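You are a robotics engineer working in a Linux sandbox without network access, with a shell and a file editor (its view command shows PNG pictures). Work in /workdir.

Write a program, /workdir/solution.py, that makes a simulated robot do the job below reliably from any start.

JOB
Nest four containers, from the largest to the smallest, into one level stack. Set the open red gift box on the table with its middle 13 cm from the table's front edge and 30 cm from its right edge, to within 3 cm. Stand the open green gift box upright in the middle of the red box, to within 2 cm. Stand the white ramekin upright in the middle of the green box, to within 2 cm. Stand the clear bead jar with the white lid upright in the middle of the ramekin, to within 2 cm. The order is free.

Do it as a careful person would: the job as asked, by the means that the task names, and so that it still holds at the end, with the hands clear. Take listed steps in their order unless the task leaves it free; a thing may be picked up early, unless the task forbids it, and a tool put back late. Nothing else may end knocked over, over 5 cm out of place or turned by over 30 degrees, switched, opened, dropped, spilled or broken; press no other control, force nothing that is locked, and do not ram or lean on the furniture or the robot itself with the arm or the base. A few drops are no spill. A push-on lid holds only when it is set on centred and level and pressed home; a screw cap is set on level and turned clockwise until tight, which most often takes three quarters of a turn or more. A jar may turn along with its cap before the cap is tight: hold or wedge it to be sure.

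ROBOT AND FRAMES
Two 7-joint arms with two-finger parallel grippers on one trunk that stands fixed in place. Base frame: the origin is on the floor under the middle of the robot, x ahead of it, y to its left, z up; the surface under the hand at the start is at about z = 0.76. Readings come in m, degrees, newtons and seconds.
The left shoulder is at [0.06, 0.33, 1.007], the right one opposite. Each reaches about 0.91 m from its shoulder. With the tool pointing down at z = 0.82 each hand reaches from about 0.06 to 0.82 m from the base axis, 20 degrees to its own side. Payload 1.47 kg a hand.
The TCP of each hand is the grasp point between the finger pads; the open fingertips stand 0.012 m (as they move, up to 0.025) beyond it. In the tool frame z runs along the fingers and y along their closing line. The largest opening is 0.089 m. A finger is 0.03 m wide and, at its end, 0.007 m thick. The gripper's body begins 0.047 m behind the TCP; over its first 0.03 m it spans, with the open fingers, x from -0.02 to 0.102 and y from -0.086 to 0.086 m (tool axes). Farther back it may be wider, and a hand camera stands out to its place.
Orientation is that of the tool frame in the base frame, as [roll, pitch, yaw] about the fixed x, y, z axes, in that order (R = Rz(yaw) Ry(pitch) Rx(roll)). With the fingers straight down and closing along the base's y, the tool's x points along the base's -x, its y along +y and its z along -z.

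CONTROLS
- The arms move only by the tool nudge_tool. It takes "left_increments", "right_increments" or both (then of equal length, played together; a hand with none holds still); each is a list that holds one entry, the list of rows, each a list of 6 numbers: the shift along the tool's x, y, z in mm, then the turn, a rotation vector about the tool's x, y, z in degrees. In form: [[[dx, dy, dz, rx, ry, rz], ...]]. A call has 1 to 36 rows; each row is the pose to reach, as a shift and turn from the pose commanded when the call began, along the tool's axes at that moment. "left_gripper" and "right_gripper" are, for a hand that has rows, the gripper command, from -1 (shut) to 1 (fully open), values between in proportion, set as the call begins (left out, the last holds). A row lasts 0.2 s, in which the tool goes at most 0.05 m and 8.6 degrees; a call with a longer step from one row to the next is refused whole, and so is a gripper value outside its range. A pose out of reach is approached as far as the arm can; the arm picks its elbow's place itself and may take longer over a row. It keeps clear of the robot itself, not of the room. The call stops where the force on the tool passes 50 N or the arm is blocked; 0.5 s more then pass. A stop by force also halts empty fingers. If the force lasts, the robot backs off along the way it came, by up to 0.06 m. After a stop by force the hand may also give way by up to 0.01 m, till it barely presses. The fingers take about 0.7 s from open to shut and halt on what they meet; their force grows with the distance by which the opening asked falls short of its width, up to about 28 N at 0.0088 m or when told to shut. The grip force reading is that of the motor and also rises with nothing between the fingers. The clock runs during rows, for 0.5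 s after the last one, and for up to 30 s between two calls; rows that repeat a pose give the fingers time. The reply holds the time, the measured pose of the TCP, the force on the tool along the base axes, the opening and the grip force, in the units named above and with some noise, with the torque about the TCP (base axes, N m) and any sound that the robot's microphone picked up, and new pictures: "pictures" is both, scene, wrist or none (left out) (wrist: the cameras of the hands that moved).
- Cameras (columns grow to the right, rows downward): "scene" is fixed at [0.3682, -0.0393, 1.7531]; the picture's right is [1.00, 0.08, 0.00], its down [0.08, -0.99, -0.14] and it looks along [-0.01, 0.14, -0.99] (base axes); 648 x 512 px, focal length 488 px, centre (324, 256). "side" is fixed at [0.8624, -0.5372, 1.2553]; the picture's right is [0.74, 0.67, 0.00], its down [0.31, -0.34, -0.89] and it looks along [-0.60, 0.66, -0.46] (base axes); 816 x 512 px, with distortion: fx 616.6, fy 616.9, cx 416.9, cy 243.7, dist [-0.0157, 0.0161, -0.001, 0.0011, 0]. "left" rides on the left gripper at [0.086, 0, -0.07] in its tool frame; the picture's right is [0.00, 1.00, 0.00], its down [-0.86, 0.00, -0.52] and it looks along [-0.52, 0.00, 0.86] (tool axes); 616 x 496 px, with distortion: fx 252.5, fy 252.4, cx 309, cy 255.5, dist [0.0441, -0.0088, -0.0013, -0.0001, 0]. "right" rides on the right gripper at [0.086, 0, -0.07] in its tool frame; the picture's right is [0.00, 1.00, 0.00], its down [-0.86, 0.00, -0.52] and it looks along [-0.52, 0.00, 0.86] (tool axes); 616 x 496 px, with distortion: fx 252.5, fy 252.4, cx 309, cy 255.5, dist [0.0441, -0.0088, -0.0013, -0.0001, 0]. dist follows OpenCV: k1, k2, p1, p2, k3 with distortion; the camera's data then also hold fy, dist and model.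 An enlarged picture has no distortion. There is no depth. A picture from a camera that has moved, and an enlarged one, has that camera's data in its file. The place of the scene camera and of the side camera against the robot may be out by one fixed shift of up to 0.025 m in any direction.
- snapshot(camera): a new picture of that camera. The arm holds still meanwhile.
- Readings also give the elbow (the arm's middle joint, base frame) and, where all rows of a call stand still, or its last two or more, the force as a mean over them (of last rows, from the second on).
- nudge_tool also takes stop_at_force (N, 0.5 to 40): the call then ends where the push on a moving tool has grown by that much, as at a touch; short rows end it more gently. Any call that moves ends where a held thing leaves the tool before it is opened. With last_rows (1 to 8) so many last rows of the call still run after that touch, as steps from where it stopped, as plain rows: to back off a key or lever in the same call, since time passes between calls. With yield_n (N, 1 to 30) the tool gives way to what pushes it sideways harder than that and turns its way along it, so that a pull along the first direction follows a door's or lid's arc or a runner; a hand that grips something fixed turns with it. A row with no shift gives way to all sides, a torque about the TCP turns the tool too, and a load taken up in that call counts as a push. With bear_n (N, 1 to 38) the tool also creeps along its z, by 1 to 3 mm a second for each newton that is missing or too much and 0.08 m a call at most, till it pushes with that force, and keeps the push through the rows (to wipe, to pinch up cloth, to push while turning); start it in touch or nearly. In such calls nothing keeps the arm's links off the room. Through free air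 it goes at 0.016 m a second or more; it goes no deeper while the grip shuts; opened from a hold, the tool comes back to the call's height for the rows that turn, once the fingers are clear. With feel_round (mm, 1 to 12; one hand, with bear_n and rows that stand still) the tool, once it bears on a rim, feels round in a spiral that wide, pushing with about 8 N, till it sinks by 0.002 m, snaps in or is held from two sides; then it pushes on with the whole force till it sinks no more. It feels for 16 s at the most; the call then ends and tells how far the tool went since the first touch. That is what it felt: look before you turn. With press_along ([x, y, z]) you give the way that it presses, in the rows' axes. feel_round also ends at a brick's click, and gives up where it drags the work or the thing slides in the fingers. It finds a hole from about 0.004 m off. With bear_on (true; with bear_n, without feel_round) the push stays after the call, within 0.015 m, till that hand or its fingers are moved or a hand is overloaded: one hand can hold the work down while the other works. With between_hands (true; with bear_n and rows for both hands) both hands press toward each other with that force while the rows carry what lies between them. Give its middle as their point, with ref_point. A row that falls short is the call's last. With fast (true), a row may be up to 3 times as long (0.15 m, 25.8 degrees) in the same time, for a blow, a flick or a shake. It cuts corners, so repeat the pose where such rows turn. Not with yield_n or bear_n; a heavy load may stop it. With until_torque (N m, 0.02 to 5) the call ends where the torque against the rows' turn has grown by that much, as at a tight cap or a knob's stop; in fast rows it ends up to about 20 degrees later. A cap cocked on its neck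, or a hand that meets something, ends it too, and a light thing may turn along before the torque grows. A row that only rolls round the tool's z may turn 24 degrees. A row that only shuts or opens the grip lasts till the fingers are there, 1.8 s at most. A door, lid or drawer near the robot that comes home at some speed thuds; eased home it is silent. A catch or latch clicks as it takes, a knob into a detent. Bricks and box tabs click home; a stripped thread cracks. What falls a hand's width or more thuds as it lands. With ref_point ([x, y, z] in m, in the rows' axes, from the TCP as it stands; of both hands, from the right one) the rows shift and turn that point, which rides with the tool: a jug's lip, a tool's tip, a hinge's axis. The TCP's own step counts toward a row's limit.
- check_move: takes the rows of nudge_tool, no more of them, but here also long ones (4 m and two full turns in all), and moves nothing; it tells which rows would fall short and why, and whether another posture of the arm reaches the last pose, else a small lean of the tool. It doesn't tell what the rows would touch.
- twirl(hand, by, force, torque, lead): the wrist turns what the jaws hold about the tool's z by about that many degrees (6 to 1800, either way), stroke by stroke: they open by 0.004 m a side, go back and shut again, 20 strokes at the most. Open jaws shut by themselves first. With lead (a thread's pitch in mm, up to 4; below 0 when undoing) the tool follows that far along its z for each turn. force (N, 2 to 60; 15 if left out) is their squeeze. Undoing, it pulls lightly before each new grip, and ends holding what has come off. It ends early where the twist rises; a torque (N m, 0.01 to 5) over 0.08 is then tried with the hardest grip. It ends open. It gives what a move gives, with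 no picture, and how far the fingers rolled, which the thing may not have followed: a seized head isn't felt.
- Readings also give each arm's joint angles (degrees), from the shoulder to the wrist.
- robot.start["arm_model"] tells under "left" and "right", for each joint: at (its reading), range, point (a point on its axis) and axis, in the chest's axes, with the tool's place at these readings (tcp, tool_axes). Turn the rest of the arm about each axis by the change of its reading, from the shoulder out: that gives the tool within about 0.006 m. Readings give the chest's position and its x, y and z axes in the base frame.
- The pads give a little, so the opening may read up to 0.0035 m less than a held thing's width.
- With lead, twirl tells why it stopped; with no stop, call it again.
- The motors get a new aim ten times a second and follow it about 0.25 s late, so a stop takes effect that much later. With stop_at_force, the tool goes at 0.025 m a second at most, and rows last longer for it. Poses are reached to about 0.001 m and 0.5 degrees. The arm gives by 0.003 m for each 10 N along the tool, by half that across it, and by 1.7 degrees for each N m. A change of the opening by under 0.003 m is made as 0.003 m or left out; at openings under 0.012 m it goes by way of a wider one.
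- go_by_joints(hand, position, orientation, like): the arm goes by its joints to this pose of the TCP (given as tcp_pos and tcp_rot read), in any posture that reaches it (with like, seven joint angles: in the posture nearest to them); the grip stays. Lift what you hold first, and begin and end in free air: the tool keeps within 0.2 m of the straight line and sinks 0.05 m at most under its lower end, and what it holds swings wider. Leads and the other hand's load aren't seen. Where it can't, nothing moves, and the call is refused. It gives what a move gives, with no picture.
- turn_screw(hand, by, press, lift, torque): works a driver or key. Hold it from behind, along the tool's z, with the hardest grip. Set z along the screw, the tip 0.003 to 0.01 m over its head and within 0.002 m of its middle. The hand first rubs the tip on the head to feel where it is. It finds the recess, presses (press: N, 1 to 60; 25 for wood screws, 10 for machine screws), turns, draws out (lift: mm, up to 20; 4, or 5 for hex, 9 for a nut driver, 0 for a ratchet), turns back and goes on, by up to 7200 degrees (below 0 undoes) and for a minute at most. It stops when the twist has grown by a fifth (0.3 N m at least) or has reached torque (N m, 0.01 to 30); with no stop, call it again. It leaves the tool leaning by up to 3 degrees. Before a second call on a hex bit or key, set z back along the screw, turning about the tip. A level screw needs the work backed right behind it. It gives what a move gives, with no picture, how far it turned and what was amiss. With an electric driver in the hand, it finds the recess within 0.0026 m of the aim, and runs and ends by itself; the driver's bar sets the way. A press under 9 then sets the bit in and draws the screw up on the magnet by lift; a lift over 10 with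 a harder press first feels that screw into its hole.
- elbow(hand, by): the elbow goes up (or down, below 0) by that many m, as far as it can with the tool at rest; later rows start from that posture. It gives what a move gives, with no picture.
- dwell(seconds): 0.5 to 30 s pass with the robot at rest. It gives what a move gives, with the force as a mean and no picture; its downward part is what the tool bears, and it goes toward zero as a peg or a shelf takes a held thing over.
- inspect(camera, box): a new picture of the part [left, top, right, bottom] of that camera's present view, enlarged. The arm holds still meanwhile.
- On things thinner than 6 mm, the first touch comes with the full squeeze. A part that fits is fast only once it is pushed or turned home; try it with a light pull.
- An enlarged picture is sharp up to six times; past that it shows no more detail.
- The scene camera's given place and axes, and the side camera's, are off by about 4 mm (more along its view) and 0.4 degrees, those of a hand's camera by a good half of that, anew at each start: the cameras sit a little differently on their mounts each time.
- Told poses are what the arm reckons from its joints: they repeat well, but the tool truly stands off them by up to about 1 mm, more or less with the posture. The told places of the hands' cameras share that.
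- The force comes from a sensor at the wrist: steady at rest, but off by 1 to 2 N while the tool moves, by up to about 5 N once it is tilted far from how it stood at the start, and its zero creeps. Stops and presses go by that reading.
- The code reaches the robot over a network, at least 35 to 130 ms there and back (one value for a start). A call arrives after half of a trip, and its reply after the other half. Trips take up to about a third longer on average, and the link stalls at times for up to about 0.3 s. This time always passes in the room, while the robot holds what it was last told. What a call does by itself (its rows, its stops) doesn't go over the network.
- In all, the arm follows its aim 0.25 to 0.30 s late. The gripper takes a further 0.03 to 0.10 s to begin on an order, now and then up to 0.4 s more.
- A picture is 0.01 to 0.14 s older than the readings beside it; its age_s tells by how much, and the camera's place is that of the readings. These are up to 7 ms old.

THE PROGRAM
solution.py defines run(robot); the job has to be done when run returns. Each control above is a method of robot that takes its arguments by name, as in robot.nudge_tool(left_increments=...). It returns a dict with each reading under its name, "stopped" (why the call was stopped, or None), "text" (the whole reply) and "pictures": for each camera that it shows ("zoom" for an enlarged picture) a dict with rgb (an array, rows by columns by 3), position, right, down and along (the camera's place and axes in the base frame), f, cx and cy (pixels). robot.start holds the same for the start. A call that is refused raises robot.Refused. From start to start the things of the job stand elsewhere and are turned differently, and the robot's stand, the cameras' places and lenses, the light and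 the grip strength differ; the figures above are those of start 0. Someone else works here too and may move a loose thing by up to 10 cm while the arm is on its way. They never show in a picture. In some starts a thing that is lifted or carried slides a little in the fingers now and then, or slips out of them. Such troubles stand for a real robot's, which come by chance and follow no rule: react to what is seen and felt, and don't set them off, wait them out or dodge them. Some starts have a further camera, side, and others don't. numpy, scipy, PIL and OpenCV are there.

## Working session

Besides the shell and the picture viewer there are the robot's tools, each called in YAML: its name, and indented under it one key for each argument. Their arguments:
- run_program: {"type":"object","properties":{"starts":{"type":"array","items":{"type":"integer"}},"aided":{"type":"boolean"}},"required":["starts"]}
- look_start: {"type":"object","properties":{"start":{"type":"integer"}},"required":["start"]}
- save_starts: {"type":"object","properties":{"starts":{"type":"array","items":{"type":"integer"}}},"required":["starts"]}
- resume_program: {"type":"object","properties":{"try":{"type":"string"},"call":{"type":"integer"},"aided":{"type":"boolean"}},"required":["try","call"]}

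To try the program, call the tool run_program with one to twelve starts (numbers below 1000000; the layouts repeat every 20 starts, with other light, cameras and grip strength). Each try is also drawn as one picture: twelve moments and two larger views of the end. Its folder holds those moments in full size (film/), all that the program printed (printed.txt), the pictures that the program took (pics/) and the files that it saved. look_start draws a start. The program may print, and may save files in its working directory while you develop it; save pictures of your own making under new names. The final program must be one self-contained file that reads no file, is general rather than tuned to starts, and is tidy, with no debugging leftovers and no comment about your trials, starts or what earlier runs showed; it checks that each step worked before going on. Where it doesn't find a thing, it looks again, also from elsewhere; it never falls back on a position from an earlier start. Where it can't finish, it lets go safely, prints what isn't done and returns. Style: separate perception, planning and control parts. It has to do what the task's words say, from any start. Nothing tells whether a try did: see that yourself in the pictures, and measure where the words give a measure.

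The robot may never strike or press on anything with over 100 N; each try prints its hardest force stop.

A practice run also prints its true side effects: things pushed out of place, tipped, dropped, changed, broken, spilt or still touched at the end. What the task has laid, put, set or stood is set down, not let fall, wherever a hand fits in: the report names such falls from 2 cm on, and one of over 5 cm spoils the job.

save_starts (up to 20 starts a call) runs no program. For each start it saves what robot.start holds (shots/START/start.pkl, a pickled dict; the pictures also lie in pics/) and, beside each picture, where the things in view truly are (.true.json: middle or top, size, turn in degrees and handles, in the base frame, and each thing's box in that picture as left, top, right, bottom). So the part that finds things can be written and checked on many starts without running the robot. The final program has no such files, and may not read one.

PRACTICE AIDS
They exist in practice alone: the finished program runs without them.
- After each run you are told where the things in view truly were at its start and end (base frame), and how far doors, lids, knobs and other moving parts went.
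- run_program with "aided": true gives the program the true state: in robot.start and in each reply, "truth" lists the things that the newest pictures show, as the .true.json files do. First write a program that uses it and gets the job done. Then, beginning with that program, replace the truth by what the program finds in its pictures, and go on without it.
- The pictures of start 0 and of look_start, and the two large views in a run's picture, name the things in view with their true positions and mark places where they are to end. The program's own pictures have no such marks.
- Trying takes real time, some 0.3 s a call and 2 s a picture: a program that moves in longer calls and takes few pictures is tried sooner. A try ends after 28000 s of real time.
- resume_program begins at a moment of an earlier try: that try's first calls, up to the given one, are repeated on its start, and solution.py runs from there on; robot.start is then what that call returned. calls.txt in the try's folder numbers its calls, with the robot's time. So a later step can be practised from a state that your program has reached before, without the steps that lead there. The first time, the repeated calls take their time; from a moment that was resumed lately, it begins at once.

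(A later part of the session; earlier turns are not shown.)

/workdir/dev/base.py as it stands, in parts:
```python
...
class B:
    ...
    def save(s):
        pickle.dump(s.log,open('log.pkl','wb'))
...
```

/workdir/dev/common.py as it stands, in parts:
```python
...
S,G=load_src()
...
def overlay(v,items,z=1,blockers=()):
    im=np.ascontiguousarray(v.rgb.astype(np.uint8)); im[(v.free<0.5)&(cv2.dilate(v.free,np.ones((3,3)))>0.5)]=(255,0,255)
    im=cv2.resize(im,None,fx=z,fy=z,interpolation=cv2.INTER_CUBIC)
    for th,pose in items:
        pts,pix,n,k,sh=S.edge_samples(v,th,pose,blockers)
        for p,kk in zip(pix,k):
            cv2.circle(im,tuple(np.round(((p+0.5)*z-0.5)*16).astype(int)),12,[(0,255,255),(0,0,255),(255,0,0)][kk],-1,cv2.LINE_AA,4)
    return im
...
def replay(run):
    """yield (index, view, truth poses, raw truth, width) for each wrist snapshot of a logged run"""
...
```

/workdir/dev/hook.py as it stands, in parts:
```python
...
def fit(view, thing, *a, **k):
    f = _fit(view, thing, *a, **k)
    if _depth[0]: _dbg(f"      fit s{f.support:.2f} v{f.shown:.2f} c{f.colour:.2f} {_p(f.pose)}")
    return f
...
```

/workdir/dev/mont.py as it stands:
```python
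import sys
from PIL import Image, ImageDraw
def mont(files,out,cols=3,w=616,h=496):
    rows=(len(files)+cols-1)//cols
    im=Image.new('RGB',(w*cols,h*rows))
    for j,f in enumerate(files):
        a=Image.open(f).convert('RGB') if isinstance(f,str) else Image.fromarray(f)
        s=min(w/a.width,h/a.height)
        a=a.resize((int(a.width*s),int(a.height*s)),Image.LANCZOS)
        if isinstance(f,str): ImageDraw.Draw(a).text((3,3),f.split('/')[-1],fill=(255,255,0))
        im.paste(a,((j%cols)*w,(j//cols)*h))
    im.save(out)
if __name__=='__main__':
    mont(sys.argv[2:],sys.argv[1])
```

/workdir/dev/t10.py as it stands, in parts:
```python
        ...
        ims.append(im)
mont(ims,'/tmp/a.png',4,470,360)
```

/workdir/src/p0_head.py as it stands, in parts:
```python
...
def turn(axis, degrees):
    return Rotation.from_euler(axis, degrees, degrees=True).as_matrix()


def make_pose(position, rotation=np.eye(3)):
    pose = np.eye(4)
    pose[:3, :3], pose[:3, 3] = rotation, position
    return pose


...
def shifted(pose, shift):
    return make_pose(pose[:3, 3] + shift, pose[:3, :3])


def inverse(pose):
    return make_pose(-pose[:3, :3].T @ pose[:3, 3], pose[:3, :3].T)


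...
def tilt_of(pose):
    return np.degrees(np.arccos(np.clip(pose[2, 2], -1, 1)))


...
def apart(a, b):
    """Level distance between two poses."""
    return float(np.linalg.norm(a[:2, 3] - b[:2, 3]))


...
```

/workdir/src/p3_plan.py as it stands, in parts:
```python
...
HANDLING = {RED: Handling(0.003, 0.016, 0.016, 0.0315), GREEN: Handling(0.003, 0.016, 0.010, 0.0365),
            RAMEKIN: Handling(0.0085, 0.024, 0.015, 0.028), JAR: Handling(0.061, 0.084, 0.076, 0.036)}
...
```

```bash
cd /workdir && cat src/p3_plan.py
```

```text
# ---------------------------------------------------------------------------
# Planning
# ---------------------------------------------------------------------------

SHOULDERS = {"left": np.array([0.06, 0.33, 1.007]), "right": np.array([0.06, -0.33, 1.007])}
HANDEDNESS = {"left": 1, "right": -1}
TOOL_LENGTH, WRIST_REACH = 0.247, 0.68
TRAVEL_Z = 0.98              # the empty hand moves about at this height
CLEARANCE = 0.016            # under a carried thing


def pointing_down(heading, lean=0.0):
    """The tool's rotation with its camera facing along the heading and its fingers leaning that way."""
    return turn("z", heading) @ turn("y", -lean) @ np.diag([-1.0, 1.0, -1.0])


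def bearing(side, position):
    away = position - SHOULDERS[side]
    return np.degrees(np.arctan2(away[1], away[0]))


def wrist_turn(side, tool):
    """How far the last joint stands from the middle of its range, in degrees."""
    heading = np.degrees(np.arctan2(-tool[0, 1], tool[1, 1]))
    return wrap(HANDEDNESS[side] * (heading - bearing(side, tool[:3, 3])) - 140)


def heading_of(side, tool):
    """The tool's heading, counted through the turn that the wrist can make."""
    return bearing(side, tool[:3, 3]) + HANDEDNESS[side] * (140 + wrist_turn(side, tool))


def strain(side, tool):
    """A cost that grows as a tool pose nears the limits of the arm."""
    wrist = transform(tool, -TOOL_LENGTH * UP) - SHOULDERS[side]
    return (100 * max(0, np.linalg.norm(wrist) - WRIST_REACH) + 40 * max(0, 0.28 - np.linalg.norm(wrist[:2]))
            + 0.2 * max(0, abs(wrist_turn(side, tool)) - 150))


def blend(side, start, end, shares):
    """Tool rotations from one pose to another, turning the way that the wrist allows."""
    first, last = heading_of(side, start), heading_of(side, end)
    begin = turn("z", -first) @ start[:3, :3]
    change = Rotation.from_matrix(begin.T @ turn("z", -last) @ end[:3, :3]).as_rotvec()
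    return [turn("z", first + share * (last - first)) @ begin @ Rotation.from_rotvec(share * change).as_matrix()
            for share in shares]


def line(side, start, end, step, swing=7.0):
    """Tool poses along the straight way, at most a step and a swing apart."""
    way = end[:3, 3] - start[:3, 3]
    turns = np.array([start[:3, :3]] + blend(side, start, end, np.arange(1, 9) / 8))
    angle = np.degrees(Rotation.from_matrix(turns[:-1].transpose(0, 2, 1) @ turns[1:]).magnitude().sum())
    count = int(np.ceil(max(np.linalg.norm(way) / step, angle / swing, 1)))
    shares = np.arange(1, count + 1) / count
    return [make_pose(start[:3, 3] + share * way, rotation)
            for share, rotation in zip(shares, blend(side, start, end, shares))]


def backed(tool, distance):
    return shifted(tool, -distance * tool[:3, 2])


def withdrawn(tool):
    """The tool drawn back along its fingers to the travelling height."""
    return backed(tool, max(0.0, (tool[2, 3] - TRAVEL_Z) / tool[2, 2]))


def lookout(side, position, height=TRAVEL_Z):
    """A reachable tool pose from which the camera sees this place well."""
    heading = HANDEDNESS[side] * max(0.0, HANDEDNESS[side] * bearing(side, position))
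    ahead = turn("z", heading)[:, 0]
    tools = [make_pose(np.r_[position[:2], height] + shift * ahead, pointing_down(heading))
             for shift in np.arange(-0.25, 0.2, 0.01)]
    return min(tools, key=lambda tool: strain(side, tool) + apart(tool, make_pose(position + 0.02 * ahead)))


class Terrain:
    """What a hand or a carried thing has to keep clear of: the clutter and the other things."""

    def __init__(self, clutter, poses, without):
        self.clutter = clutter
        self.others = [(thing, pose) for thing, pose in poses.items() if thing not in without]

    def things_top(self, points, margin, hollow=False):
        """The height of the known things near each point; with hollow, only their walls count."""
        top = np.full(points.shape[:-1], TABLE_Z)
        for thing, pose in self.others:
            level = upright(*transform(pose, UP * thing.height), yaw_of(pose))
            outside = thing.outside(transform(inverse(level), points))
            near = outside < margin
            if hollow and thing.hollow:
                near &= outside > -thing.wall - margin
            top = np.where(near, np.maximum(top, top_of(thing, pose)), top)
        return top

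    def top(self, points, margin):
        return np.maximum(self.things_top(points, margin), self.clutter.top(points))

    def crowding(self, tool, width):
        """A cost for how far the hand at this pose reaches into or near anything."""
        points = transform(tool, hand_points(width))
        cost = 0.0
        for margin, weight in ((0.0, 20.0), (0.004, 1.0), (0.012, 0.4)):
            cost += weight * (self.things_top(points, margin, hollow=True) + margin > points[:, 2]).any()
        around = points + 0.012 * compass(4)[:, None]
        return cost + 200 * np.clip(self.clutter.top(around) - points[:, 2], 0, 0.05).mean()


class Handling:
    """How a thing is gripped: the width between the pads, the opening before and after, and how
    far the fingertips reach down past its top."""

    def __init__(self, width, opening, release, depth):
        self.width, self.opening, self.release, self.depth = width, opening, release, depth


HANDLING = {RED: Handling(0.003, 0.016, 0.016, 0.0315), GREEN: Handling(0.003, 0.016, 0.010, 0.0365),
            RAMEKIN: Handling(0.0085, 0.024, 0.015, 0.028), JAR: Handling(0.061, 0.084, 0.076, 0.036)}
ELBOW_ROOM = 0.004           # a nested thing stands this far off the middle, to make room for a finger


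def grips(thing):
    """Tool poses in the thing's frame that hold it: the jar by its lid, the others by a wall."""
    handling = HANDLING[thing]
    z = thing.height - handling.depth + fingertip(handling.width)
    if thing is JAR:
        return [make_pose([0, 0, z], pointing_down(heading, lean))
                for heading in range(0, 360, 15) for lean in (0, 12, -12, 24, -24)]
    if thing is RAMEKIN:
        walls = [(azimuth, thing.radius - 0.005, 3.0) for azimuth in range(0, 360, 15)]
    else:
        walls = [(azimuth, thing.half[1] - thing.wall / 2, 0.0) for azimuth in range(90, 450, int(thing.period))]
    return [upright(0, 0, 0, azimuth) @ make_pose([reach, 0, z], turn("y", flare) @ pointing_down(heading))
            for azimuth, reach, flare in walls for heading in (90, -90)]


def seats(thing, grip, container):
    """Poses, in the frame of what it goes into, in which a thing so gripped can be let go."""
    if container is None or thing is JAR:
        floor = 0.0 if container is None else container.floor
        return [upright(0, 0, floor, yaw) for yaw in range(0, 360, 30 if thing.round else 90)]
    azimuth = np.degrees(np.arctan2(grip[1, 3], grip[0, 3]))
    return [upright(0, 0, 0, side) @ upright(-ELBOW_ROOM, 0, container.floor, -azimuth)
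            for side in range(0, 360, int(container.period))]


class Plan:
    """Which hand takes a thing by which grip, and in which pose it sets it down."""

    def __init__(self, side, grip, seat, cost):
        self.side, self.grip, self.seat, self.cost = side, grip, seat, cost


def plans(thing, pose, container, base, terrain, tools):
    """All ways to move the thing from its pose to a seat on the base pose, the easiest first."""
    found = []
    for grip in grips(thing):
        take = pose @ grip
        crowding = terrain.crowding(take, HANDLING[thing].opening) + 0.01 * (180 - tilt_of(take))
        for side, tool in tools.items():
            cost = (crowding + strain(side, take) + strain(side, withdrawn(take)) + apart(tool, take)
                    + 0.001 * abs(heading_of(side, take) - heading_of(side, tool)))
            for seat in seats(thing, grip, container):
                put = base @ seat @ grip
                swing = abs(heading_of(side, put) - heading_of(side, take))
                found.append(Plan(side, grip, seat, cost + 0.004 * swing + strain(side, withdrawn(put))))
    return sorted(found, key=lambda plan: plan.cost)


def footprint(thing, margin=0.0):
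    """Points that cover the thing's underside and a margin round it, in its own frame."""
    reach = thing.radius + margin + 0.008
    points = level_grid((-reach, -reach), (reach, reach), 0.008, 0.0).reshape(-1, 3)
    return points[thing.outside(points) <= margin]


def carrying_path(side, thing, hold, start, end, terrain, clearance=CLEARANCE):
    """Tool poses that take a held thing from one pose to above another, no higher than is needed
    to keep the clearance, by the straight way or a bow that passes round an obstacle."""
    way = (end - start)[:3, 3] * [1, 1, 0]
    tools = start @ inverse(hold), end @ inverse(hold)
    swing = abs(heading_of(side, tools[1]) - heading_of(side, tools[0]))
    shares = np.linspace(0, 1, int(max(np.linalg.norm(way) / 0.014, swing / 4.5)) + 2)
    rotations = blend(side, *tools, np.clip((shares - 0.1) / 0.8, 0, 1))
    underside, hand = footprint(thing, 0.012), transform(inverse(hold), hand_points(HANDLING[thing].width))
    best_cost, best = np.inf, None
    for bow in (0, 0.3, -0.3, 0.6, -0.6):
        places = start[:3, 3] * [1, 1, 0] + np.outer(shares, way) + np.outer(bow * shares * (1 - shares), np.cross(UP, way))
        gone = np.r_[0, np.cumsum(np.linalg.norm(np.diff(places, axis=0), axis=1))]
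        poses = [make_pose(place, rotation @ hold[:3, :3]) for place, rotation in zip(places, rotations)]
        needed = []
        for pose, distance in zip(poses, gone):
            margin = min(0.002 + 0.4 * distance, 0.012)
            points = transform(pose, np.vstack([underside[thing.outside(underside) <= margin], hand]))
            needed.append((terrain.top(points, 0.002) - points[:, 2]).max() + clearance)
        needed = ndimage.maximum_filter1d(needed, 3)
        heights = (needed - 2.0 * np.abs(gone - gone[:, None])).max(1)
        cost = heights.mean() + heights.max() + 0.3 * gone[-1]
        if cost < best_cost:
            best_cost, best = cost, [shifted(pose, UP * z) @ inverse(hold) for pose, z in zip(poses, heights)]
    return best


def spare_spot(thing, pose, terrain, corner, goal):
    """The nearest place on the table where the thing can stand out of the way, or None."""
    room, yaw = footprint(thing, 0.025), yaw_of(pose)
    places = transform(corner, level_grid((0.03, 0.03), (0.45, 0.9), 0.02, 0.0).reshape(-1, 3))
    for place in sorted(places, key=lambda p: np.linalg.norm(p - pose[:3, 3])):
        spot = upright(*place, yaw)
        points = transform(spot, room)
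        if (transform(inverse(corner), points)[:, :2].min() > 0 and terrain.top(points, 0.0).max() <= TABLE_Z
                and RED.outside(transform(inverse(goal), points)).min() > 0.01):
            return spot
    return None


def is_placed(pose, goal):
    """Whether the red box stands level on the table, well within the distance allowed."""
    return at_rest(RED, pose) is not None and apart(pose, goal) < 0.018


def is_nested(thing, pose, container_pose):
    """Whether the thing stands upright in its container, well within the distance allowed."""
    return at_rest(thing, pose) is not None and apart(pose, container_pose) < 0.014
```

```bash
cd /workdir && cat src/p4_ctrl.py
```

```text
# ---------------------------------------------------------------------------
# Control
# ---------------------------------------------------------------------------

GUARD_Z = 0.94               # below this height the hand comes down slowly, ready to stop at a touch
SURVEY = [("left", (0.32, 0.20)), ("right", (0.32, -0.26)), ("left", (0.50, 0.05)), ("right", (0.50, -0.15)),
          ("left", (0.48, 0.36)), ("right", (0.45, -0.38)), ("left", (0.36, 0.45)), ("right", (0.30, -0.05))]


class Setback(Exception):
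    """A step did not go as planned; the job goes on from a fresh look."""


class Arm:
    """One arm with its gripper and its camera."""

    def __init__(self, robot, side):
        self.robot, self.side = robot, side
        self.note(robot.start)
        self.mount = None
        self.holding = None

    def note(self, reply):
        rotation = Rotation.from_euler("xyz", reply[f"{self.side}_tcp_rot"], degrees=True)
        self.tool = make_pose(reply[f"{self.side}_tcp_pos"], rotation.as_matrix())
        self.width = reply[f"{self.side}_width"]

    def view_of(self, picture):
        if self.mount is None and self.width > 0.0875:
            self.mount = camera_mount(picture, self.tool)
        return View(picture, self.tool, self.width, np.eye(4) if self.mount is None else self.mount)

    def look(self):
        return self.view_of(self.robot.snapshot(camera=self.side)["pictures"][self.side])

    def rows(self, poses):
        steps = [inverse(self.tool) @ pose for pose in poses]
        rows = [np.r_[1000 * step[:3, 3], Rotation.from_matrix(step[:3, :3]).as_rotvec(degrees=True)] for step in steps]
        return {f"{self.side}_increments": [np.array(rows).tolist()]}

    def through(self, poses, step, swing=7.0):
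        return [pose for start, end in zip([self.tool] + poses, poses) for pose in line(self.side, start, end, step, swing)]

    def can_reach(self, poses):
        reply = self.robot.check_move(**self.rows(self.through(poses, 1.0, 80.0)))
        return "would fall short" not in reply["text"]

    def play(self, poses, **options):
        """Run the rows; tell whether they were stopped."""
        reply = self.robot.nudge_tool(**self.rows(poses), **options)
        self.note(reply)
        if self.holding and abs(self.width - HANDLING[self.holding].width) > 0.002 + 0.1 * self.width:
            lost, self.holding = self.holding, None
            raise Setback(f"the {lost.name} is not in the fingers")
        return reply["stopped"] is not None

    def move(self, *poses, step=0.04, opening=None):
        """Go through the poses, or raise a setback."""
        options = {} if opening is None else {f"{self.side}_gripper": opening / 0.0445 - 1}
        path = self.through(list(poses), step)
        stopped = any(self.play(path[k:k + 24], **options) for k in range(0, len(path), 24))
        if stopped or np.linalg.norm((self.tool - path[-1])[:3, 3]) > 0.008:
            raise Setback(f"the {self.side} hand did not get where it was sent")

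    def feel(self, *poses, force=5.0):
        """Go slowly through the poses; tell whether a touch ended the move."""
        path = self.through(list(poses), 0.005, 2.0)
        return any(self.play(path[k:k + 36], stop_at_force=force) for k in range(0, len(path), 36))

    def set_opening(self, opening):
        self.holding = None
        self.play([self.tool] * 4, **{f"{self.side}_gripper": opening / 0.0445 - 1})

    def withdraw(self):
        """Draw the empty fingers out and up to the travelling height."""
        if self.tool[2, 3] < TRAVEL_Z - 0.01:
            way = np.linalg.norm((withdrawn(self.tool) - self.tool)[:3, 3])
            self.move(*[backed(self.tool, d) for d in (0.006, 0.018, 0.034, 0.054) if d < way], withdrawn(self.tool))

    def travel(self, tool, opening=0.089):
        self.withdraw()
        if np.abs(self.tool - tool).max() > 0.01 or abs(self.width - opening) > 0.002:
            self.move(tool, tool, opening=opening)

    def park(self):
        self.travel(lookout(self.side, np.array([0.32, 0.47 * HANDEDNESS[self.side], TABLE_Z]), 1.05))


class Job:
    """Moves one thing at a time, and decides each step from where the things were last seen."""

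    def __init__(self, robot):
        self.robot = robot
        self.arms = {side: Arm(robot, side) for side in SHOULDERS}
        self.clutter = Clutter()
        self.poses = {}
        self.corner = self.goal = None
        self.failed = []

    # Looking

    def use(self, side):
        """The arm of this side, with the other one out of its way."""
        for arm in self.arms.values():
            if arm.side != side:
                arm.park()
        return self.arms[side]

    def look_at(self, side, position, height=TRAVEL_Z):
        arm = self.use(side)
        arm.travel(lookout(side, np.r_[position[:2], TABLE_Z], height))
        view = arm.look()
        self.clutter.carve(view)
        return view

    def scene_view(self):
        return View(self.robot.snapshot(camera="scene")["pictures"]["scene"])

    def solids(self, without=None):
        return [thing.solid.at(pose, 0.002) for thing, pose in self.poses.items() if thing is not without]

    def record(self, thing, pose):
        self.poses[thing] = turned_like(thing, pose, self.poses.get(thing, pose))
        self.clutter.leave_out(thing, pose)

    def survey(self):
        """Find the four things and the table's corner."""
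        views = [arm.view_of(self.robot.start["pictures"][side]) for side, arm in self.arms.items()]
        for view in views:
            self.clutter.carve(view)
        for count, (side, position) in enumerate(SURVEY):
            views.append(self.look_at(side, position, 1.08))
            if count % 2 == 0:
                continue
            views.append(self.scene_view())
            for thing in THINGS:
                pose = self.poses[thing] if thing in self.poses else locate(views, thing)
                if pose is not None:
                    self.record(thing, pose)
            if self.corner is None:
                self.corner = table_corner(views, self.solids())
            if self.corner is not None and len(self.poses) == len(THINGS):
                break
        if self.corner is not None:
            self.goal = self.corner @ upright(FROM_FRONT, FROM_RIGHT, 0)
            self.clutter.end_at(self.corner)

    def update(self, view, thing):
        """Find the thing in a close view, where it was or elsewhere; tell whether it was found."""
        blockers = self.solids(without=thing)
        pose = track(view, thing, self.poses[thing], blockers)
        if pose is None:
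            pose = seek(view, thing, blockers)
        if pose is not None:
            self.record(thing, pose)
        return pose is not None

    def find(self, thing, side=None):
        """Look at the thing from above; if it is gone, look for it from other places first."""
        places = [None] + sorted(SURVEY, key=lambda spot: np.linalg.norm(spot[1] - self.poses[thing][:2, 3]))
        for place in places:
            if place is not None:
                pose = locate([self.look_at(*place, 1.08), self.scene_view()], thing)
                if pose is None:
                    continue
                self.record(thing, pose)
            position = self.poses[thing][:3, 3]
            view = self.look_at(side or ("left" if position[1] > -0.03 else "right"), position)
            if self.update(view, thing):
                return view
        raise Setback(f"the {thing.name} is nowhere to be seen")

    def stack(self):
        """The red box and what is nested in it, from the bottom up."""
        things = [RED] if RED in self.poses else []
        for lower, thing in zip(THINGS, THINGS[1:]):
            if lower in things and thing in self.poses and is_nested(thing, self.poses[thing], self.poses[lower]):
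                things.append(thing)
        return things

    def update_stack(self, view, stack):
        """Follow the stack by its upper box, then each thing in it; tell whether it was seen."""
        guide = stack[:2][-1]
        before = self.poses[guide]
        if not self.update(view, guide):
            return False
        others = [thing for thing in stack if thing is not guide]
        for thing in others:
            self.poses[thing] = self.poses[guide] @ inverse(before) @ self.poses[thing]
        for thing in others:
            pose = track(view, thing, self.poses[thing], self.solids(without=thing))
            if pose is not None:
                self.record(thing, pose)
        return True

    def check_hold(self, arm, thing, view):
        """Measure how the thing sits in the fingers."""
        hold = held_pose(view, thing, inverse(arm.tool) @ self.poses[thing])
        if hold is None:
            raise Setback(f"the {thing.name} has shifted in the fingers")
        self.poses[thing] = arm.tool @ hold
        return hold

    # Handling

    def choose(self, thing, container, base):
        """The easiest plan that the arm can carry out and that has not failed here before."""
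        pose, terrain = self.poses[thing], Terrain(self.clutter, self.poses, [thing])
        tools = {side: arm.tool for side, arm in self.arms.items()}
        for plan in plans(thing, pose, container, base, terrain, tools)[:40]:
            take, put = pose @ plan.grip, base @ plan.seat @ plan.grip
            if any(np.abs(take - blocked).max() < 0.02 for blocked in self.failed):
                continue
            if self.use(plan.side).can_reach([withdrawn(take), take, shifted(put, UP * 0.07), put, withdrawn(put)]):
                return plan
        raise Setback(f"no hand can reach the {thing.name}")

    def pick(self, arm, thing, grip):
        handling = HANDLING[thing]
        take = self.poses[thing] @ grip
        arm.travel(withdrawn(take), handling.opening)
        arm.move(backed(take, (take[2, 3] - GUARD_Z) / take[2, 2]))
        for distances in ([0.025], [0.015, -handling.depth]):
            take = self.poses[thing] @ grip
            touched = arm.feel(*[backed(take, handling.depth + d) for d in distances])
            pose = track(arm.look(), thing, self.poses[thing], self.solids(without=thing))
            if pose is None or apart(pose, self.poses[thing]) > (0.004 if len(distances) > 1 else 0.02):
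                raise Setback(f"the {thing.name} is no longer where it was")
            if touched:
                self.failed.append(take)
                raise Setback(f"the hand met something on its way to the {thing.name}")
            self.record(thing, pose)
        arm.set_opening(0.0)
        arm.holding = thing

    def move_held(self, arm, thing, move, *poses, **options):
        """Make a move of the arm and keep the held thing's pose in step with it."""
        hold = inverse(arm.tool) @ self.poses[thing]
        try:
            return move(*poses, **options)
        finally:
            self.poses[thing] = arm.tool @ hold

    def carry(self, arm, thing, target):
        """Lift the thing and bring it above the target, checking the hold before it nears it."""
        self.move_held(arm, thing, arm.move, shifted(arm.tool, UP * 0.02), step=0.01)
        hold = self.check_hold(arm, thing, arm.look())
        for gap in (RED.radius + thing.radius + 0.015, 0.0):
            terrain = Terrain(self.clutter, self.poses, [thing])
            path = carrying_path(arm.side, thing, hold, self.poses[thing], target, terrain)
            path = [tool for tool in path if apart(tool @ hold, target) >= gap]
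            if len(path) > 3 or not gap:
                self.move_held(arm, thing, arm.move, *path, step=0.03)
                if gap:
                    hold = self.check_hold(arm, thing, arm.look())

    def line_up(self, arm, thing, container, seat):
        """Bring the held thing right above its seat in the container, as both are seen together."""
        for _ in range(4):
            view = arm.look()
            hold = self.check_hold(arm, thing, view)
            if not self.update_stack(view, list(THINGS[:THINGS.index(thing)])):
                raise Setback(f"the {container.name} is no longer where it was")
            target = at_rest(container, self.poses[container]) @ seat
            above = shifted(target, UP * (top_of(container, self.poses[container]) + 0.012 - target[2, 3]))
            underside = footprint(thing)
            error = np.abs(transform(above, underside) - transform(self.poses[thing], underside))[:, :2].max()
            if error > 0.03:
                raise Setback(f"the {container.name} has been moved")
            self.move_held(arm, thing, arm.move, above @ inverse(hold), step=0.01)
            if error < 0.003:
                break
        return target

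    def lower(self, arm, thing, target):
        """Lower the held thing till it touches; tell whether it then stands on the target."""
        hold = inverse(arm.tool) @ self.poses[thing]
        touched = self.move_held(arm, thing, arm.feel, shifted(target, UP * -0.012) @ inverse(hold), force=4.0)
        if not touched or abs(self.poses[thing][2, 3] - target[2, 3]) > 0.004:
            self.check_hold(arm, thing, arm.look())
        return abs(self.poses[thing][2, 3] - target[2, 3]) < 0.005 and tilt_of(self.poses[thing]) < 4

    def insert(self, arm, thing, container, base, seat):
        for _ in range(4):
            target = base @ seat if container is None else self.line_up(arm, thing, container, seat)
            height = self.poses[thing][2, 3]
            if self.lower(arm, thing, target):
                return
            rise = max(height - self.poses[thing][2, 3], 0.008)
            self.move_held(arm, thing, arm.move, shifted(arm.tool, UP * rise), step=0.01)
        raise Setback(f"the {thing.name} does not go down into place")

    def let_go(self, arm, thing):
        arm.set_opening(HANDLING[thing].release)
        arm.withdraw()

    def put_aside(self, arm):
        """Stand what the hand holds on a free part of the table, by touch, and let go."""
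        thing = arm.holding
        pose, terrain = self.poses[thing], Terrain(self.clutter, self.poses, [thing])
        spot = spare_spot(thing, pose, terrain, self.corner, self.goal)
        hold = inverse(arm.tool) @ pose
        if spot is not None:
            path = carrying_path(arm.side, thing, hold, pose, spot, terrain, 2 * CLEARANCE)
            self.move_held(arm, thing, arm.move, *path, step=0.03)
        down = TABLE_Z - 0.01 - self.poses[thing][2, 3]
        self.move_held(arm, thing, arm.feel, shifted(arm.tool, UP * down), force=4.0)
        self.let_go(arm, thing)

    def transfer(self, thing, container, base):
        plan = self.choose(thing, container, base)
        arm = self.arms[plan.side]
        self.pick(arm, thing, plan.grip)
        self.carry(arm, thing, base @ plan.seat)
        self.insert(arm, thing, container, base, plan.seat)
        self.let_go(arm, thing)
        view = self.find(thing, arm.side)
        if thing in self.stack():
            self.update_stack(view, self.stack())

    def recover(self):
        """Bring both hands up and empty, after setting down what they hold."""
        for arm in self.arms.values():
            if arm.holding:
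                self.put_aside(arm)
            if arm.tool[2, 3] < GUARD_Z and arm.width < 0.012:
                arm.set_opening(0.016)
            arm.withdraw()

    # The job

    def undone(self):
        """The things that are not yet in their places."""
        placed = self.goal is not None and RED in self.poses and is_placed(self.poses[RED], self.goal)
        return [thing for thing in THINGS if not placed or thing not in self.stack()]

    def step(self):
        thing = self.undone()[0]
        self.find(thing)
        if thing not in self.undone():
            return
        if thing is RED:
            self.transfer(RED, None, self.goal)
        else:
            container = THINGS[THINGS.index(thing) - 1]
            self.transfer(thing, container, self.poses[container])

    def work(self):
        self.survey()
        for _ in range(16):
            if not self.undone() or self.goal is None or self.undone()[0] not in self.poses:
                break
            try:
                self.recover()
                self.step()
            except Setback as setback:
                print(f"Looking again: {setback}.")


def run(robot):
    job = Job(robot)
    try:
        job.work()
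    finally:
        job.recover()
        for arm in job.arms.values():
            arm.park()
    left = ", ".join(thing.name for thing in job.undone())
    print(f"Not in place: {left}." if left else "All four containers are nested in their place.")
```

```bash
cd /workdir && cat dev/hook.py dev/common.py dev/t14.py dev/summ.py
```

```text
# ---- development hook (not part of the final program) ----
import pickle, time as _time, traceback
_run = run
_LOG = []
class _Proxy:
    def __init__(s, robot): s.r = robot; s.start = robot.start; s.Refused = robot.Refused; s.t = 0; _LOG.append(('start', {}, robot.start))
    def __getattr__(s, name):
        def call(**kw):
            r = getattr(s.r, name)(**kw); _LOG.append((name, kw, r))
            if 'time' in r: s.t = r['time']
            if name == 'nudge_tool':
                h = 'left' if 'left_increments' in kw else 'right'
                _dbg(f"t{s.t:.0f} {h} n{len(kw[h+'_increments'][0])} g{kw.get(h+'_gripper','')!s:.5} -> {r[h+'_tcp_pos']} {r[h+'_tcp_rot']} w{r[h+'_width']} F{r[h+'_wrist_force']} {(r['stopped'] or '')[:75]}")
            elif name == 'check_move': _dbg('check', r['text'][:150])
            else: _dbg('picture', len(_LOG) - 1, kw)
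            return r
        return call
_F = None
def _dbg(*a):
    print(*a, file=_F, flush=True)
def _p(p): return 'None' if p is None else f"{np.round(p[:3,3],4).tolist()} yaw {yaw_of(p):.1f} tilt {tilt_of(p):.1f}"
def _truth(thing):
    for name, kw, r in _LOG[::-1]:
        if r.get('pictures'):
            for t in r.get('truth', []):
                if 'centre' in t and 'size' in t:
                    n = t['name']
                    if n == 'gift box': n = 'red box' if t['size'][1] > 0.12 else 'green box'
                    if n == thing.name: return f"TRUE {t['centre'][:2]} z{t['foot_top_z'][0]} yaw {t['yaw']} tilt {t['tilt']}"
            return ''
_fit = fit
_depth = [0]
def fit(view, thing, *a, **k):
    f = _fit(view, thing, *a, **k)
    if _depth[0]: _dbg(f"      fit s{f.support:.2f} v{f.shown:.2f} c{f.colour:.2f} {_p(f.pose)}")
    return f
def _wrap(name, verbose):
    g = globals()[name]
    def w(view, thing, *a, **k):
        _depth[0] += verbose
        p = g(view, thing, *a, **k)
        _depth[0] -= verbose
        q = view.tool @ p if name == 'held_pose' and p is not None else p
        _dbg(f"   {name} {thing.name}: {_p(q)} {_truth(thing)}" + (f" hold {np.round(p[:3,3]*1000,1)}" if q is not p else ''))
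        return p
    globals()[name] = w
for _n, _v in (('track', 1), ('seek', 1), ('held_pose', 1), ('locate', 0)): _wrap(_n, _v)
_choose = Job.choose
def _ch(self, thing, *a):
    p = _choose(self, thing, *a); t = self.poses[thing] @ p.grip
    _dbg(f"PLAN {thing.name} {p.side} cost {p.cost:.2f} heading {heading_of(p.side, t):.0f} lean {180-tilt_of(t):.0f} goal {_p(self.goal)}")
    return p
Job.choose = _ch
_init = Setback.__init__
def _si(self, m): _init(self, m); _dbg('SETBACK', m)
Setback.__init__ = _si
def run(robot):
    global _F
    _F = open('debug.txt', 'w'); t0 = _time.process_time(); P = _Proxy(robot)
    try: _run(P)
    except Exception: traceback.print_exc(file=_F); print(traceback.format_exc()[-600:])
    print(f"time {P.t:.0f} cpu {_time.process_time()-t0:.0f}")
    pickle.dump(_LOG, open('log.pkl', 'wb')); _F.close()
import pickle,json,glob,sys,os,time
import numpy as np, cv2
sys.path.insert(0,'/workdir/dev')
from mont import mont
def load_src(parts=None):
    g={}
    src=''.join(open(f).read() for f in sorted(glob.glob('/workdir/src/p*.py')))
    exec(compile(src,'solution','exec'),g)
    return type('S',(),{k:(staticmethod(v) if callable(v) and not isinstance(v,type) else v) for k,v in g.items() if not k.startswith('__')}),g
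S,G=load_src()
from scipy.spatial.transform import Rotation as Rot
def toolpose(r,h): return S.make_pose(r[h+'_tcp_pos'],Rot.from_euler('xyz',r[h+'_tcp_rot'],degrees=True).as_matrix())
def truth_of(things):
    T={}
    for t in things:
        if 'centre' in t and 'size' in t:
            n=t['name']
            if n=='gift box': n='red box' if t['size'][1]>0.12 else 'green box'
            if n in ('red box','green box','ramekin','bead jar'):
                T[n]=S.upright(t['centre'][0],t['centre'][1],t['foot_top_z'][0],t['yaw'])
    return T
def start(i):
    s=pickle.load(open(f'/workdir/shots/{i}/start.pkl','rb'))
    th=sum([json.load(open(f))['things'] for f in glob.glob(f'/workdir/shots/{i}/pics/*.true.json')],[])
    V={c:(S.View(p,toolpose(s,c),s[c+'_width'],S.camera_mount(p,toolpose(s,c))) if c in('left','right') else S.View(p)) for c,p in s['pictures'].items()}
    return s,V,truth_of(th)
def overlay(v,items,z=1,blockers=()):
    im=np.ascontiguousarray(v.rgb.astype(np.uint8)); im[(v.free<0.5)&(cv2.dilate(v.free,np.ones((3,3)))>0.5)]=(255,0,255)
    im=cv2.resize(im,None,fx=z,fy=z,interpolation=cv2.INTER_CUBIC)
    for th,pose in items:
        pts,pix,n,k,sh=S.edge_samples(v,th,pose,blockers)
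        for p,kk in zip(pix,k):
            cv2.circle(im,tuple(np.round(((p+0.5)*z-0.5)*16).astype(int)),12,[(0,255,255),(0,0,255),(255,0,0)][kk],-1,cv2.LINE_AA,4)
    return im
NM={'red':S.RED,'green':S.GREEN,'ramekin':S.RAMEKIN,'bead jar':S.JAR}
def dataset(run):
    out=[]; M={}
    for tag,h,st,r in pickle.load(open(f'/workdir/runs/{run}/log.pkl','rb')):
        p=r['pictures'][h]
        if h!='scene' and h not in M: M[h]=S.camera_mount(p,toolpose(st,h))
        v=S.View(p,toolpose(st,h),st[h+'_width'],M[h]) if h!='scene' else S.View(p)
        out.append((tag,v,truth_of(r['truth'])))
    return out
def crop(v,items,blockers=(),z=2):
    o=overlay(v,items,z,blockers)
    pix=np.vstack([S.edge_samples(v,th,p,())[1] for th,p in items])*z; lo=np.maximum(pix.min(0)-40,0).astype(int); hi=(pix.max(0)+40).astype(int)
    return o[lo[1]:hi[1],lo[0]:hi[0]]
def replay(run):
    """yield (index, view, truth poses, raw truth, width) for each wrist snapshot of a logged run"""
    L=pickle.load(open(f'/workdir/runs/{run}/log.pkl','rb')); st=dict(L[0][2])
    M={h:S.camera_mount(st['pictures'][h],toolpose(st,h)) for h in('left','right')}
    for i,(name,kw,r) in enumerate(L):
        if name=='nudge_tool': st.update({k:v for k,v in r.items() if k.startswith(('left_','right_'))})
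        if name=='snapshot' and kw['camera']!='scene':
            h=kw['camera']; yield i,(lambda r=r,h=h,t=toolpose(st,h),w=st[h+'_width']:S.View(r['pictures'][h],t,w,M[h])),truth_of(r.get('truth',[])),r.get('truth',[]),st[h+'_width']
from common import *
runs=sorted(os.path.basename(d) for a in sys.argv[1:] for d in glob.glob(f'/workdir/runs/{a}*'))
err={}
for run in runs:
    for i,mk,T,raw,w in replay(run):
        if not(w<0.0095 or 0.058<w<0.063): continue
        v=mk(); near=[t for t in S.THINGS if t.name in T and abs(S.HANDLING[t].width-w)<0.003]
        th=min(near,key=lambda t:S.apart(T[t.name],v.tool)+abs(T[t.name][2,3]+0.04-v.tool[2,3])*2)
        true=S.inverse(v.tool)@T[th.name]
        nominal=true.copy(); g=S.grips(th)[0]; nominal[2,3]=min(nominal[2,3],S.inverse(g)[2,3]+0.002)
        for prior in (nominal,S.shifted(true,[0,0,-0.018])):
            t0=time.time(); h=S.held_pose(v,th,prior); dt=time.time()-t0
            if h is None: print(run,i,th.name,'None'); continue
            e=(h-true)[:3,3]*1000; err.setdefault(th.name,[]).append(e)
            if np.abs(e).max()>3: print(run,i,th.name,e.round(1),round(S.tilt_of(v.tool@h),1))
for k,e in err.items(): e=np.array(e); print(k,len(e),e.mean(0).round(2),e.std(0).round(2),np.abs(e).max(0).round(1))
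print(dt)
import sys,re,glob,numpy as np
for d in sorted(sum([glob.glob(f'/workdir/runs/{a}*') for a in sys.argv[1:]],[]),key=lambda s:(s.split('/')[-1][:3],int(s.split('start')[1]))):
    try: L=open(d+'/debug.txt').read().split('\n')
    except Exception: continue
    out=[]; sup={}; holds={}; best=0; stops=0
    for l in L:
        m=re.match(r'\s+fit s([\d.]+)',l)
        if m: best=max(best,float(m[1])); continue
        m=re.match(r'\s+(track|held_pose|seek) ([a-z ]+): (None|\[)',l)
        if m:
            k=m[1][0]+':'+m[2].split()[0][:3]
            if m[3]!='None': sup[k]=min(sup.get(k,1),best)
            elif m[1]!='track': out.append(f'{m[1]} {m[2]} None')
            best=0
            if m[1]=='held_pose' and m[3]!='None':
                h=np.array(l.split('hold [')[1].rstrip(']').split(),float); holds.setdefault(m[2][:3],[]).append(h)
        if l.startswith('SETBACK'): out.append(l[8:])
        if l.startswith('check') and 'every row' not in l: out.append('unreachable')
        if l.startswith('PLAN'):
            m=re.match(r'PLAN (\w+).* (left|right) cost ([\d.]+) heading (\S+) lean (\d+)',l)
            if float(m[3])>0.8 or m[1]=='bead': out.append(f'{m[1]} {m[2][0]} c{m[3]} h{m[4]} l{m[5]}')
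        if 'stopped in' in l: stops+=1
    print(d.split('/')[-1],'stops',stops,' '.join(f'{k}{v:.2f}' for k,v in sup.items() if v<0.8),'|',' '.join(f'{k}:'+'/'.join(f'{x[2]:.0f}' for x in v) for k,v in holds.items()),'|','; '.join(out))
```

```bash
cd /workdir/dev && cat > t15.py <<'EOF'
from common import *
runs=sorted(os.path.basename(d) for a in sys.argv[1:] for d in glob.glob(f'/workdir/runs/{a}*'))
out=[]
for run in runs:
    for i,mk,T,raw,w in replay(run):
        if not(w<0.0095 or 0.058<w<0.063): continue
        v=mk(); near=[t for t in S.THINGS if t.name in T and abs(S.HANDLING[t].width-w)<0.003]
        th=min(near,key=lambda t:S.apart(T[t.name],v.tool)+abs(T[t.name][2,3]+0.04-v.tool[2,3])*2)
        true=S.inverse(v.tool)@T[th.name]
        tilt=[t['tilt'] for t in raw if 'centre' in t and 'size' in t and abs(t['centre'][0]-T[th.name][0,3])<1e-6 and abs(t['centre'][1]-T[th.name][1,3])<1e-6][0]
        spread = [0.004, 0.0007, 0.008, 2.0 if th.round else 0.6, 5, 2.0 if th.round else 0.6]
        for kind,prior in (('true',true),('slid',S.shifted(true,[0,0,-0.018])),('swung',S.make_pose([0,0,0],S.turn('y',10))@true)):
            H=[]
            for slide in (0, 0.007, -0.007, 0.014, 0.021, 0.028):
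                for swing in (0, 8, -8, 16, -16):
                    st = v.tool @ S.make_pose([0, 0, slide], S.turn("y", swing)) @ prior
                    f = S.fit(v, th, st, spread, (), reach=0.005, axes=v.tool[:3, :3])
                    e=(S.inverse(v.tool)@f.pose-true)[:3,3]*1000
                    H.append((slide,swing,f.support,f.shown,*e,S.tilt_of(f.pose)))
            out.append((run,i,th.name,kind,tilt,np.array(H)))
pickle.dump(out,open('hyp.pkl','wb'))
EOF
time python t15.py 005 006
python - <<'EOF'
import pickle,numpy as np
out=pickle.load(open('/workdir/dev/hyp.pkl','rb'))
np.set_printoptions(precision=2,suppress=True,linewidth=200)
for name in ('red box','green box','ramekin','bead jar'):
    D=[o for o in out if o[2]==name]
    print(name,len(D),'true tilt max',max(o[4] for o in D))
    good=[];bad=[]
    for o in D:
        H=o[5]; e=np.abs(H[:,4:7]).max(1); g=e<3.2
        if g.any(): k=np.argmax(H[:,2]*g); good.append(H[k,2:4])
        else: good.append([0,0])
        b=e>5
        k=np.argmax(H[:,2]*b); bad.append(np.r_[H[k,2:4],e[k],H[k,7]])
    good=np.array(good);bad=np.array(bad)
    print(' good support pct',np.percentile(good[:,0],[0,5,25,50,100]),'shown',np.percentile(good[:,1],[0,50,100]))
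    print(' bad support pct',np.percentile(bad[:,0],[0,50,75,95,100]),'shown',np.percentile(bad[:,1],[0,50,100]))
    d=good[:,0]-bad[:,0]; print(' margin',np.percentile(d,[0,5,25,50]))
    for k in np.argsort(d)[:6]: print('   ',D[k][:2],D[k][3],good[k],bad[k])
EOF
```

```text
red box 51 true tilt max 0
 good support pct [0.94 0.98 1.   1.   1.  ] shown [0.17 0.22 0.43]
 bad support pct [0.75 1.   1.   1.   1.  ] shown [0.13 0.19 0.66]
 margin [-0.06 -0.02  0.    0.  ]
    ('006_start1', 28) swung [0.94 0.19] [1.   0.17 7.24 5.95]
    ('006_start1', 28) true [0.95 0.19] [1.   0.19 6.4  7.42]
    ('006_start1', 28) slid [0.96 0.17] [ 1.    0.15 18.18  8.01]
    ('006_start1', 30) slid [0.99 0.2 ] [ 1.    0.15 18.33  8.08]
    ('006_start1', 30) true [0.99 0.2 ] [1.   0.19 6.83 7.4 ]
    ('006_start1', 30) swung [0.99 0.2 ] [1.   0.19 5.17 5.46]
green box 90 true tilt max 1
 good support pct [0.96 0.96 1.   1.   1.  ] shown [0.32 0.34 0.51]
 bad support pct [0.61 0.89 1.   1.   1.  ] shown [0.16 0.25 0.73]
 margin [-0.04  0.    0.    0.1 ]
    ('006_start0', 43) slid [0.96 0.33] [ 1.    0.17 17.87  7.98]
    ('005_start3', 50) slid [1.   0.35] [ 1.    0.17 19.03  7.83]
    ('005_start4', 38) slid [1.   0.36] [ 1.    0.18 15.89  8.88]
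    ('005_start3', 48) slid [1.   0.34] [ 1.    0.19 25.01 16.08]
    ('005_start4', 40) slid [1.   0.37] [ 1.    0.19 15.31  9.38]
    ('005_start4', 38) swung [1.   0.36] [1.   0.3  6.53 0.23]
ramekin 72 true tilt max 1
 good support pct [0.79 0.86 0.93 0.95 1.  ] shown [0.64 0.66 0.69]
 bad support pct [0.42 0.72 0.79 0.83 0.83] shown [0.59 0.67 0.76]
 margin [0.11 0.15 0.18 0.23]
    ('006_start7', 67) true [0.94 0.66] [0.83 0.66 5.57 2.71]
    ('006_start7', 67) swung [0.94 0.66] [0.82 0.66 5.57 2.71]
    ('006_start6', 69) slid [0.94 0.66] [0.81 0.67 8.1  3.39]
    ('006_start7', 65) swung [0.99 0.66] [0.83 0.67 7.47 3.66]
    ('006_start7', 65) true [0.99 0.66] [0.83 0.67 7.45 3.67]
    ('005_start3', 71) swung [0.95 0.67] [0.8  0.67 5.64 2.64]
bead jar 90 true tilt max 4
 good support pct [0.   0.36 0.93 0.97 1.  ] shown [0.   0.59 0.61]
 bad support pct [0.74 0.95 1.   1.   1.  ] shown [0.16 0.6  0.88]
 margin [-1.   -0.61 -0.02  0.  ]
    ('006_start5', 86) slid [0. 0.] [ 1.    0.18 16.44  7.29]
    ('006_start5', 84) slid [0. 0.] [ 1.    0.2  17.64  8.69]
    ('006_start5', 84) swung [0. 0.] [1.   0.6  6.33 1.74]
    ('006_start5', 86) true [0. 0.] [0.95 0.61 6.68 0.32]
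    ('006_start5', 86) swung [0. 0.] [0.95 0.61 6.79 0.27]
    ('006_start5', 84) true [0.8  0.55] [1.   0.6  6.36 1.73]
real	1m4.092s
user	1m3.382s
sys	0m0.492s
```

```bash
cd /workdir/dev && grep -n -A60 "PLAN bead" ../runs/006_start5/debug.txt | cut -c1-210 | head -90; python - <<'EOF'
from common import *
ims=[]
for run,idx in (('006_start5',(82,84,86)),('006_start0',(78,80,82,84))):
  for i,mk,T,raw,w in replay(run):
    if i in idx and 0.058<w<0.063:
        v=mk(); ims.append(overlay(v,[(S.JAR,T['bead jar'])],1)); print(run,i,[ (t['centre'],t['tilt'],t['size']) for t in raw if t['name']=='bead jar'])
from PIL import Image
W=np.hstack(ims[:2]); 
if len(ims)>=4: W=np.vstack([W,np.hstack(ims[2:4])])
Image.fromarray(W).save('/tmp/a.png')
EOF
```

```text
140:PLAN bead jar left cost 0.02 heading 0 lean 0 goal [0.383, -0.0985, 0.76] yaw 0.1 tilt 0.0
141-t126 left n2 g0.887 -> [0.6429, 0.1239, 0.9794] [-180.0, -0.1, -179.7] w0.0837 F[-0.5, 0.1, -0.5] 
142-t127 left n1 g -> [0.6418, 0.1239, 0.9398] [179.9, -0.1, 179.8] w0.0837 F[-0.3, 0.0, -0.1] 
143-t130 left n11 g -> [0.6427, 0.1239, 0.8878] [179.9, 0.0, 179.8] w0.0837 F[0.1, -0.1, 0.1] 
144-picture 77 {'camera': 'left'}
145-      fit s0.38 v1.00 c0.18 [0.6469, 0.1236, 0.76] yaw -0.0 tilt 0.0
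146-      fit s0.79 v1.00 c0.21 [0.6372, 0.1231, 0.7576] yaw 0.2 tilt 7.3
147-   track bead jar: [0.6372, 0.1231, 0.7576] yaw 0.2 tilt 7.3 TRUE [0.641, 0.123] z0.76 yaw -170.0 tilt 0
148-t133 left n15 g -> [0.6458, 0.1237, 0.8247] [-179.3, -7.1, -179.9] w0.0837 F[0.0, 0.0, 0.0] 
149-picture 79 {'camera': 'left'}
150-      fit s0.79 v1.00 c0.00 [0.6395, 0.1236, 0.7583] yaw -0.0 tilt 6.2
151-   track bead jar: [0.6395, 0.1236, 0.7583] yaw -0.0 tilt 6.2 TRUE [0.641, 0.123] z0.76 yaw -170.0 tilt 0
152-t135 left n4 g-1.0 -> [0.6459, 0.1237, 0.8249] [-179.3, -7.1, -179.9] w0.0608 F[-0.4, 0.0, -0.3] 
153-t137 left n3 g -> [0.6459, 0.1242, 0.8453] [-179.3, -7.1, -179.9] w0.0608 F[-0.2, 0.2, -0.9] 
154-picture 82 {'camera': 'left'}
155-      fit s0.97 v0.62 c0.01 [0.645, 0.1237, 0.7761] yaw -0.0 tilt 4.0
156-   held_pose bead jar: [0.645, 0.1237, 0.7761] yaw -0.0 tilt 4.0 TRUE [0.641, 0.123] z0.78 yaw -170.0 tilt 0 hold [-7.7  0.4 68.7]
157-t140 left n15 g -> [0.5166, -0.0213, 0.8448] [-179.7, -4.9, -179.7] w0.0608 F[0.1, 0.2, -1.5] 
158-picture 84 {'camera': 'left'}
159-      fit s0.98 v0.62 c0.05 [0.5186, -0.0211, 0.7766] yaw 0.2 tilt 1.5
160-   held_pose bead jar: [0.5186, -0.0211, 0.7766] yaw 0.2 tilt 1.5 TRUE [0.512, -0.022] z0.779 yaw -170.0 tilt 2 hold [-7.8  0.6 67.8]
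161-t144 left n13 g -> [0.3862, -0.1007, 0.9049] [-179.6, -3.5, -179.7] w0.0608 F[0.3, 0.0, -1.1] 
162-picture 86 {'camera': 'left'}
163-      fit s0.91 v0.62 c0.03 [0.3902, -0.1009, 0.836] yaw 0.2 tilt 0.0
164-   held_pose bead jar: [0.3902, -0.1009, 0.836] yaw 0.2 tilt 0.0 TRUE [0.383, -0.101] z0.838 yaw -170.0 tilt 4 hold [-8.2  0.3 68.5]
165-      fit s0.70 v0.63 c0.13 [0.3878, -0.0977, 0.764] yaw 90.1 tilt 0.0
166-   track green box: [0.3878, -0.0977, 0.764] yaw 90.1 tilt 0.0 TRUE [0.387, -0.099] z0.764 yaw -90.0 tilt 0
167-      fit s0.86 v0.32 c0.46 [0.3836, -0.0977, 0.76] yaw 0.2 tilt 0.0
168-   track red box: [0.3836, -0.0977, 0.76] yaw 0.2 tilt 0.0 TRUE [0.383, -0.099] z0.76 yaw 90.0 tilt 0
169-      fit s0.83 v0.68 c0.04 [0.3891, -0.101, 0.768] yaw 0.1 tilt 0.0
170-   track ramekin: [0.3891, -0.101, 0.768] yaw 0.1 tilt 0.0 TRUE [0.388, -0.101] z0.768 yaw -92.0 tilt 0
171-t145 left n2 g -> [0.385, -0.1011, 0.8948] [-179.6, -3.5, -179.7] w0.0608 F[-0.1, -0.2, -0.9] 
172-t148 left n13 g -> [0.3852, -0.1011, 0.8423] [-179.9, -3.1, 179.8] w0.0608 F[0.2, 0.0, -0.5] stopped in row 13 (left hand): the force on the tool changed by as much as 
173-t150 left n4 g0.707 -> [0.3853, -0.1011, 0.8422] [-179.9, -3.1, 179.8] w0.0756 F[-0.1, 0.3, 0.0] 
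174-t152 left n7 g -> [0.3919, -0.0999, 0.9809] [-179.9, -3.1, 179.8] w0.0756 F[0.0, 0.0, -0.2] 
175-t153 left n2 g1.0 -> [0.4106, -0.1011, 0.9792] [-179.9, -0.2, -179.9] w0.0887 F[-0.1, -0.1, 0.0] 
176-picture 92 {'camera': 'left'}
177-      fit s0.82 v1.00 c0.42 [0.3843, -0.1002, 0.776] yaw -0.4 tilt 0.0
178-   track bead jar: [0.3843, -0.1002, 0.776] yaw -0.4 tilt 0.0 TRUE [0.383, -0.101] z0.776 yaw -169.0 tilt 0
179-      fit s0.54 v0.94 c0.01 [0.3884, -0.0982, 0.764] yaw 90.0 tilt 0.0
180-      fit s0.72 v0.96 c-0.01 [0.389, -0.097, 0.7671] yaw 90.1 tilt 1.1
181-   track green box: [0.389, -0.097, 0.7671] yaw 90.1 tilt 1.1 TRUE [0.387, -0.099] z0.764 yaw -90.0 tilt 0
182-      fit s0.43 v0.57 c0.25 [0.3844, -0.0979, 0.76] yaw 0.0 tilt 0.0
183-      fit s0.43 v0.58 c0.14 [0.3856, -0.0973, 0.7631] yaw -0.0 tilt 1.8
184-   track red box: None TRUE [0.383, -0.099] z0.76 yaw 90.0 tilt 0
185-      fit s1.00 v0.50 c0.00 [0.3895, -0.1009, 0.768] yaw 0.1 tilt 0.0
186-   track ramekin: [0.3895, -0.1009, 0.768] yaw 0.1 tilt 0.0 TRUE [0.388, -0.102] z0.768 yaw -92.0 tilt 0
187-      fit s0.82 v1.00 c0.42 [0.3843, -0.1002, 0.776] yaw -0.3 tilt 0.0
188-   track bead jar: [0.3843, -0.1002, 0.776] yaw -0.3 tilt 0.0 TRUE [0.383, -0.101] z0.776 yaw -169.0 tilt 0
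189-t158 left n16 g1.0 -> [0.3365, 0.4798, 1.0493] [-180.0, -0.1, -151.9] w0.0887 F[0.0, 0.1, -0.1] 
006_start5 82 [([0.641, 0.123, 0.82], 0, [0.056, 0.056, 0.08])]
006_start5 84 [([0.512, -0.022, 0.82], 2, [0.056, 0.056, 0.08])]
006_start5 86 [([0.383, -0.101, 0.88], 4, [0.056, 0.056, 0.08])]
```

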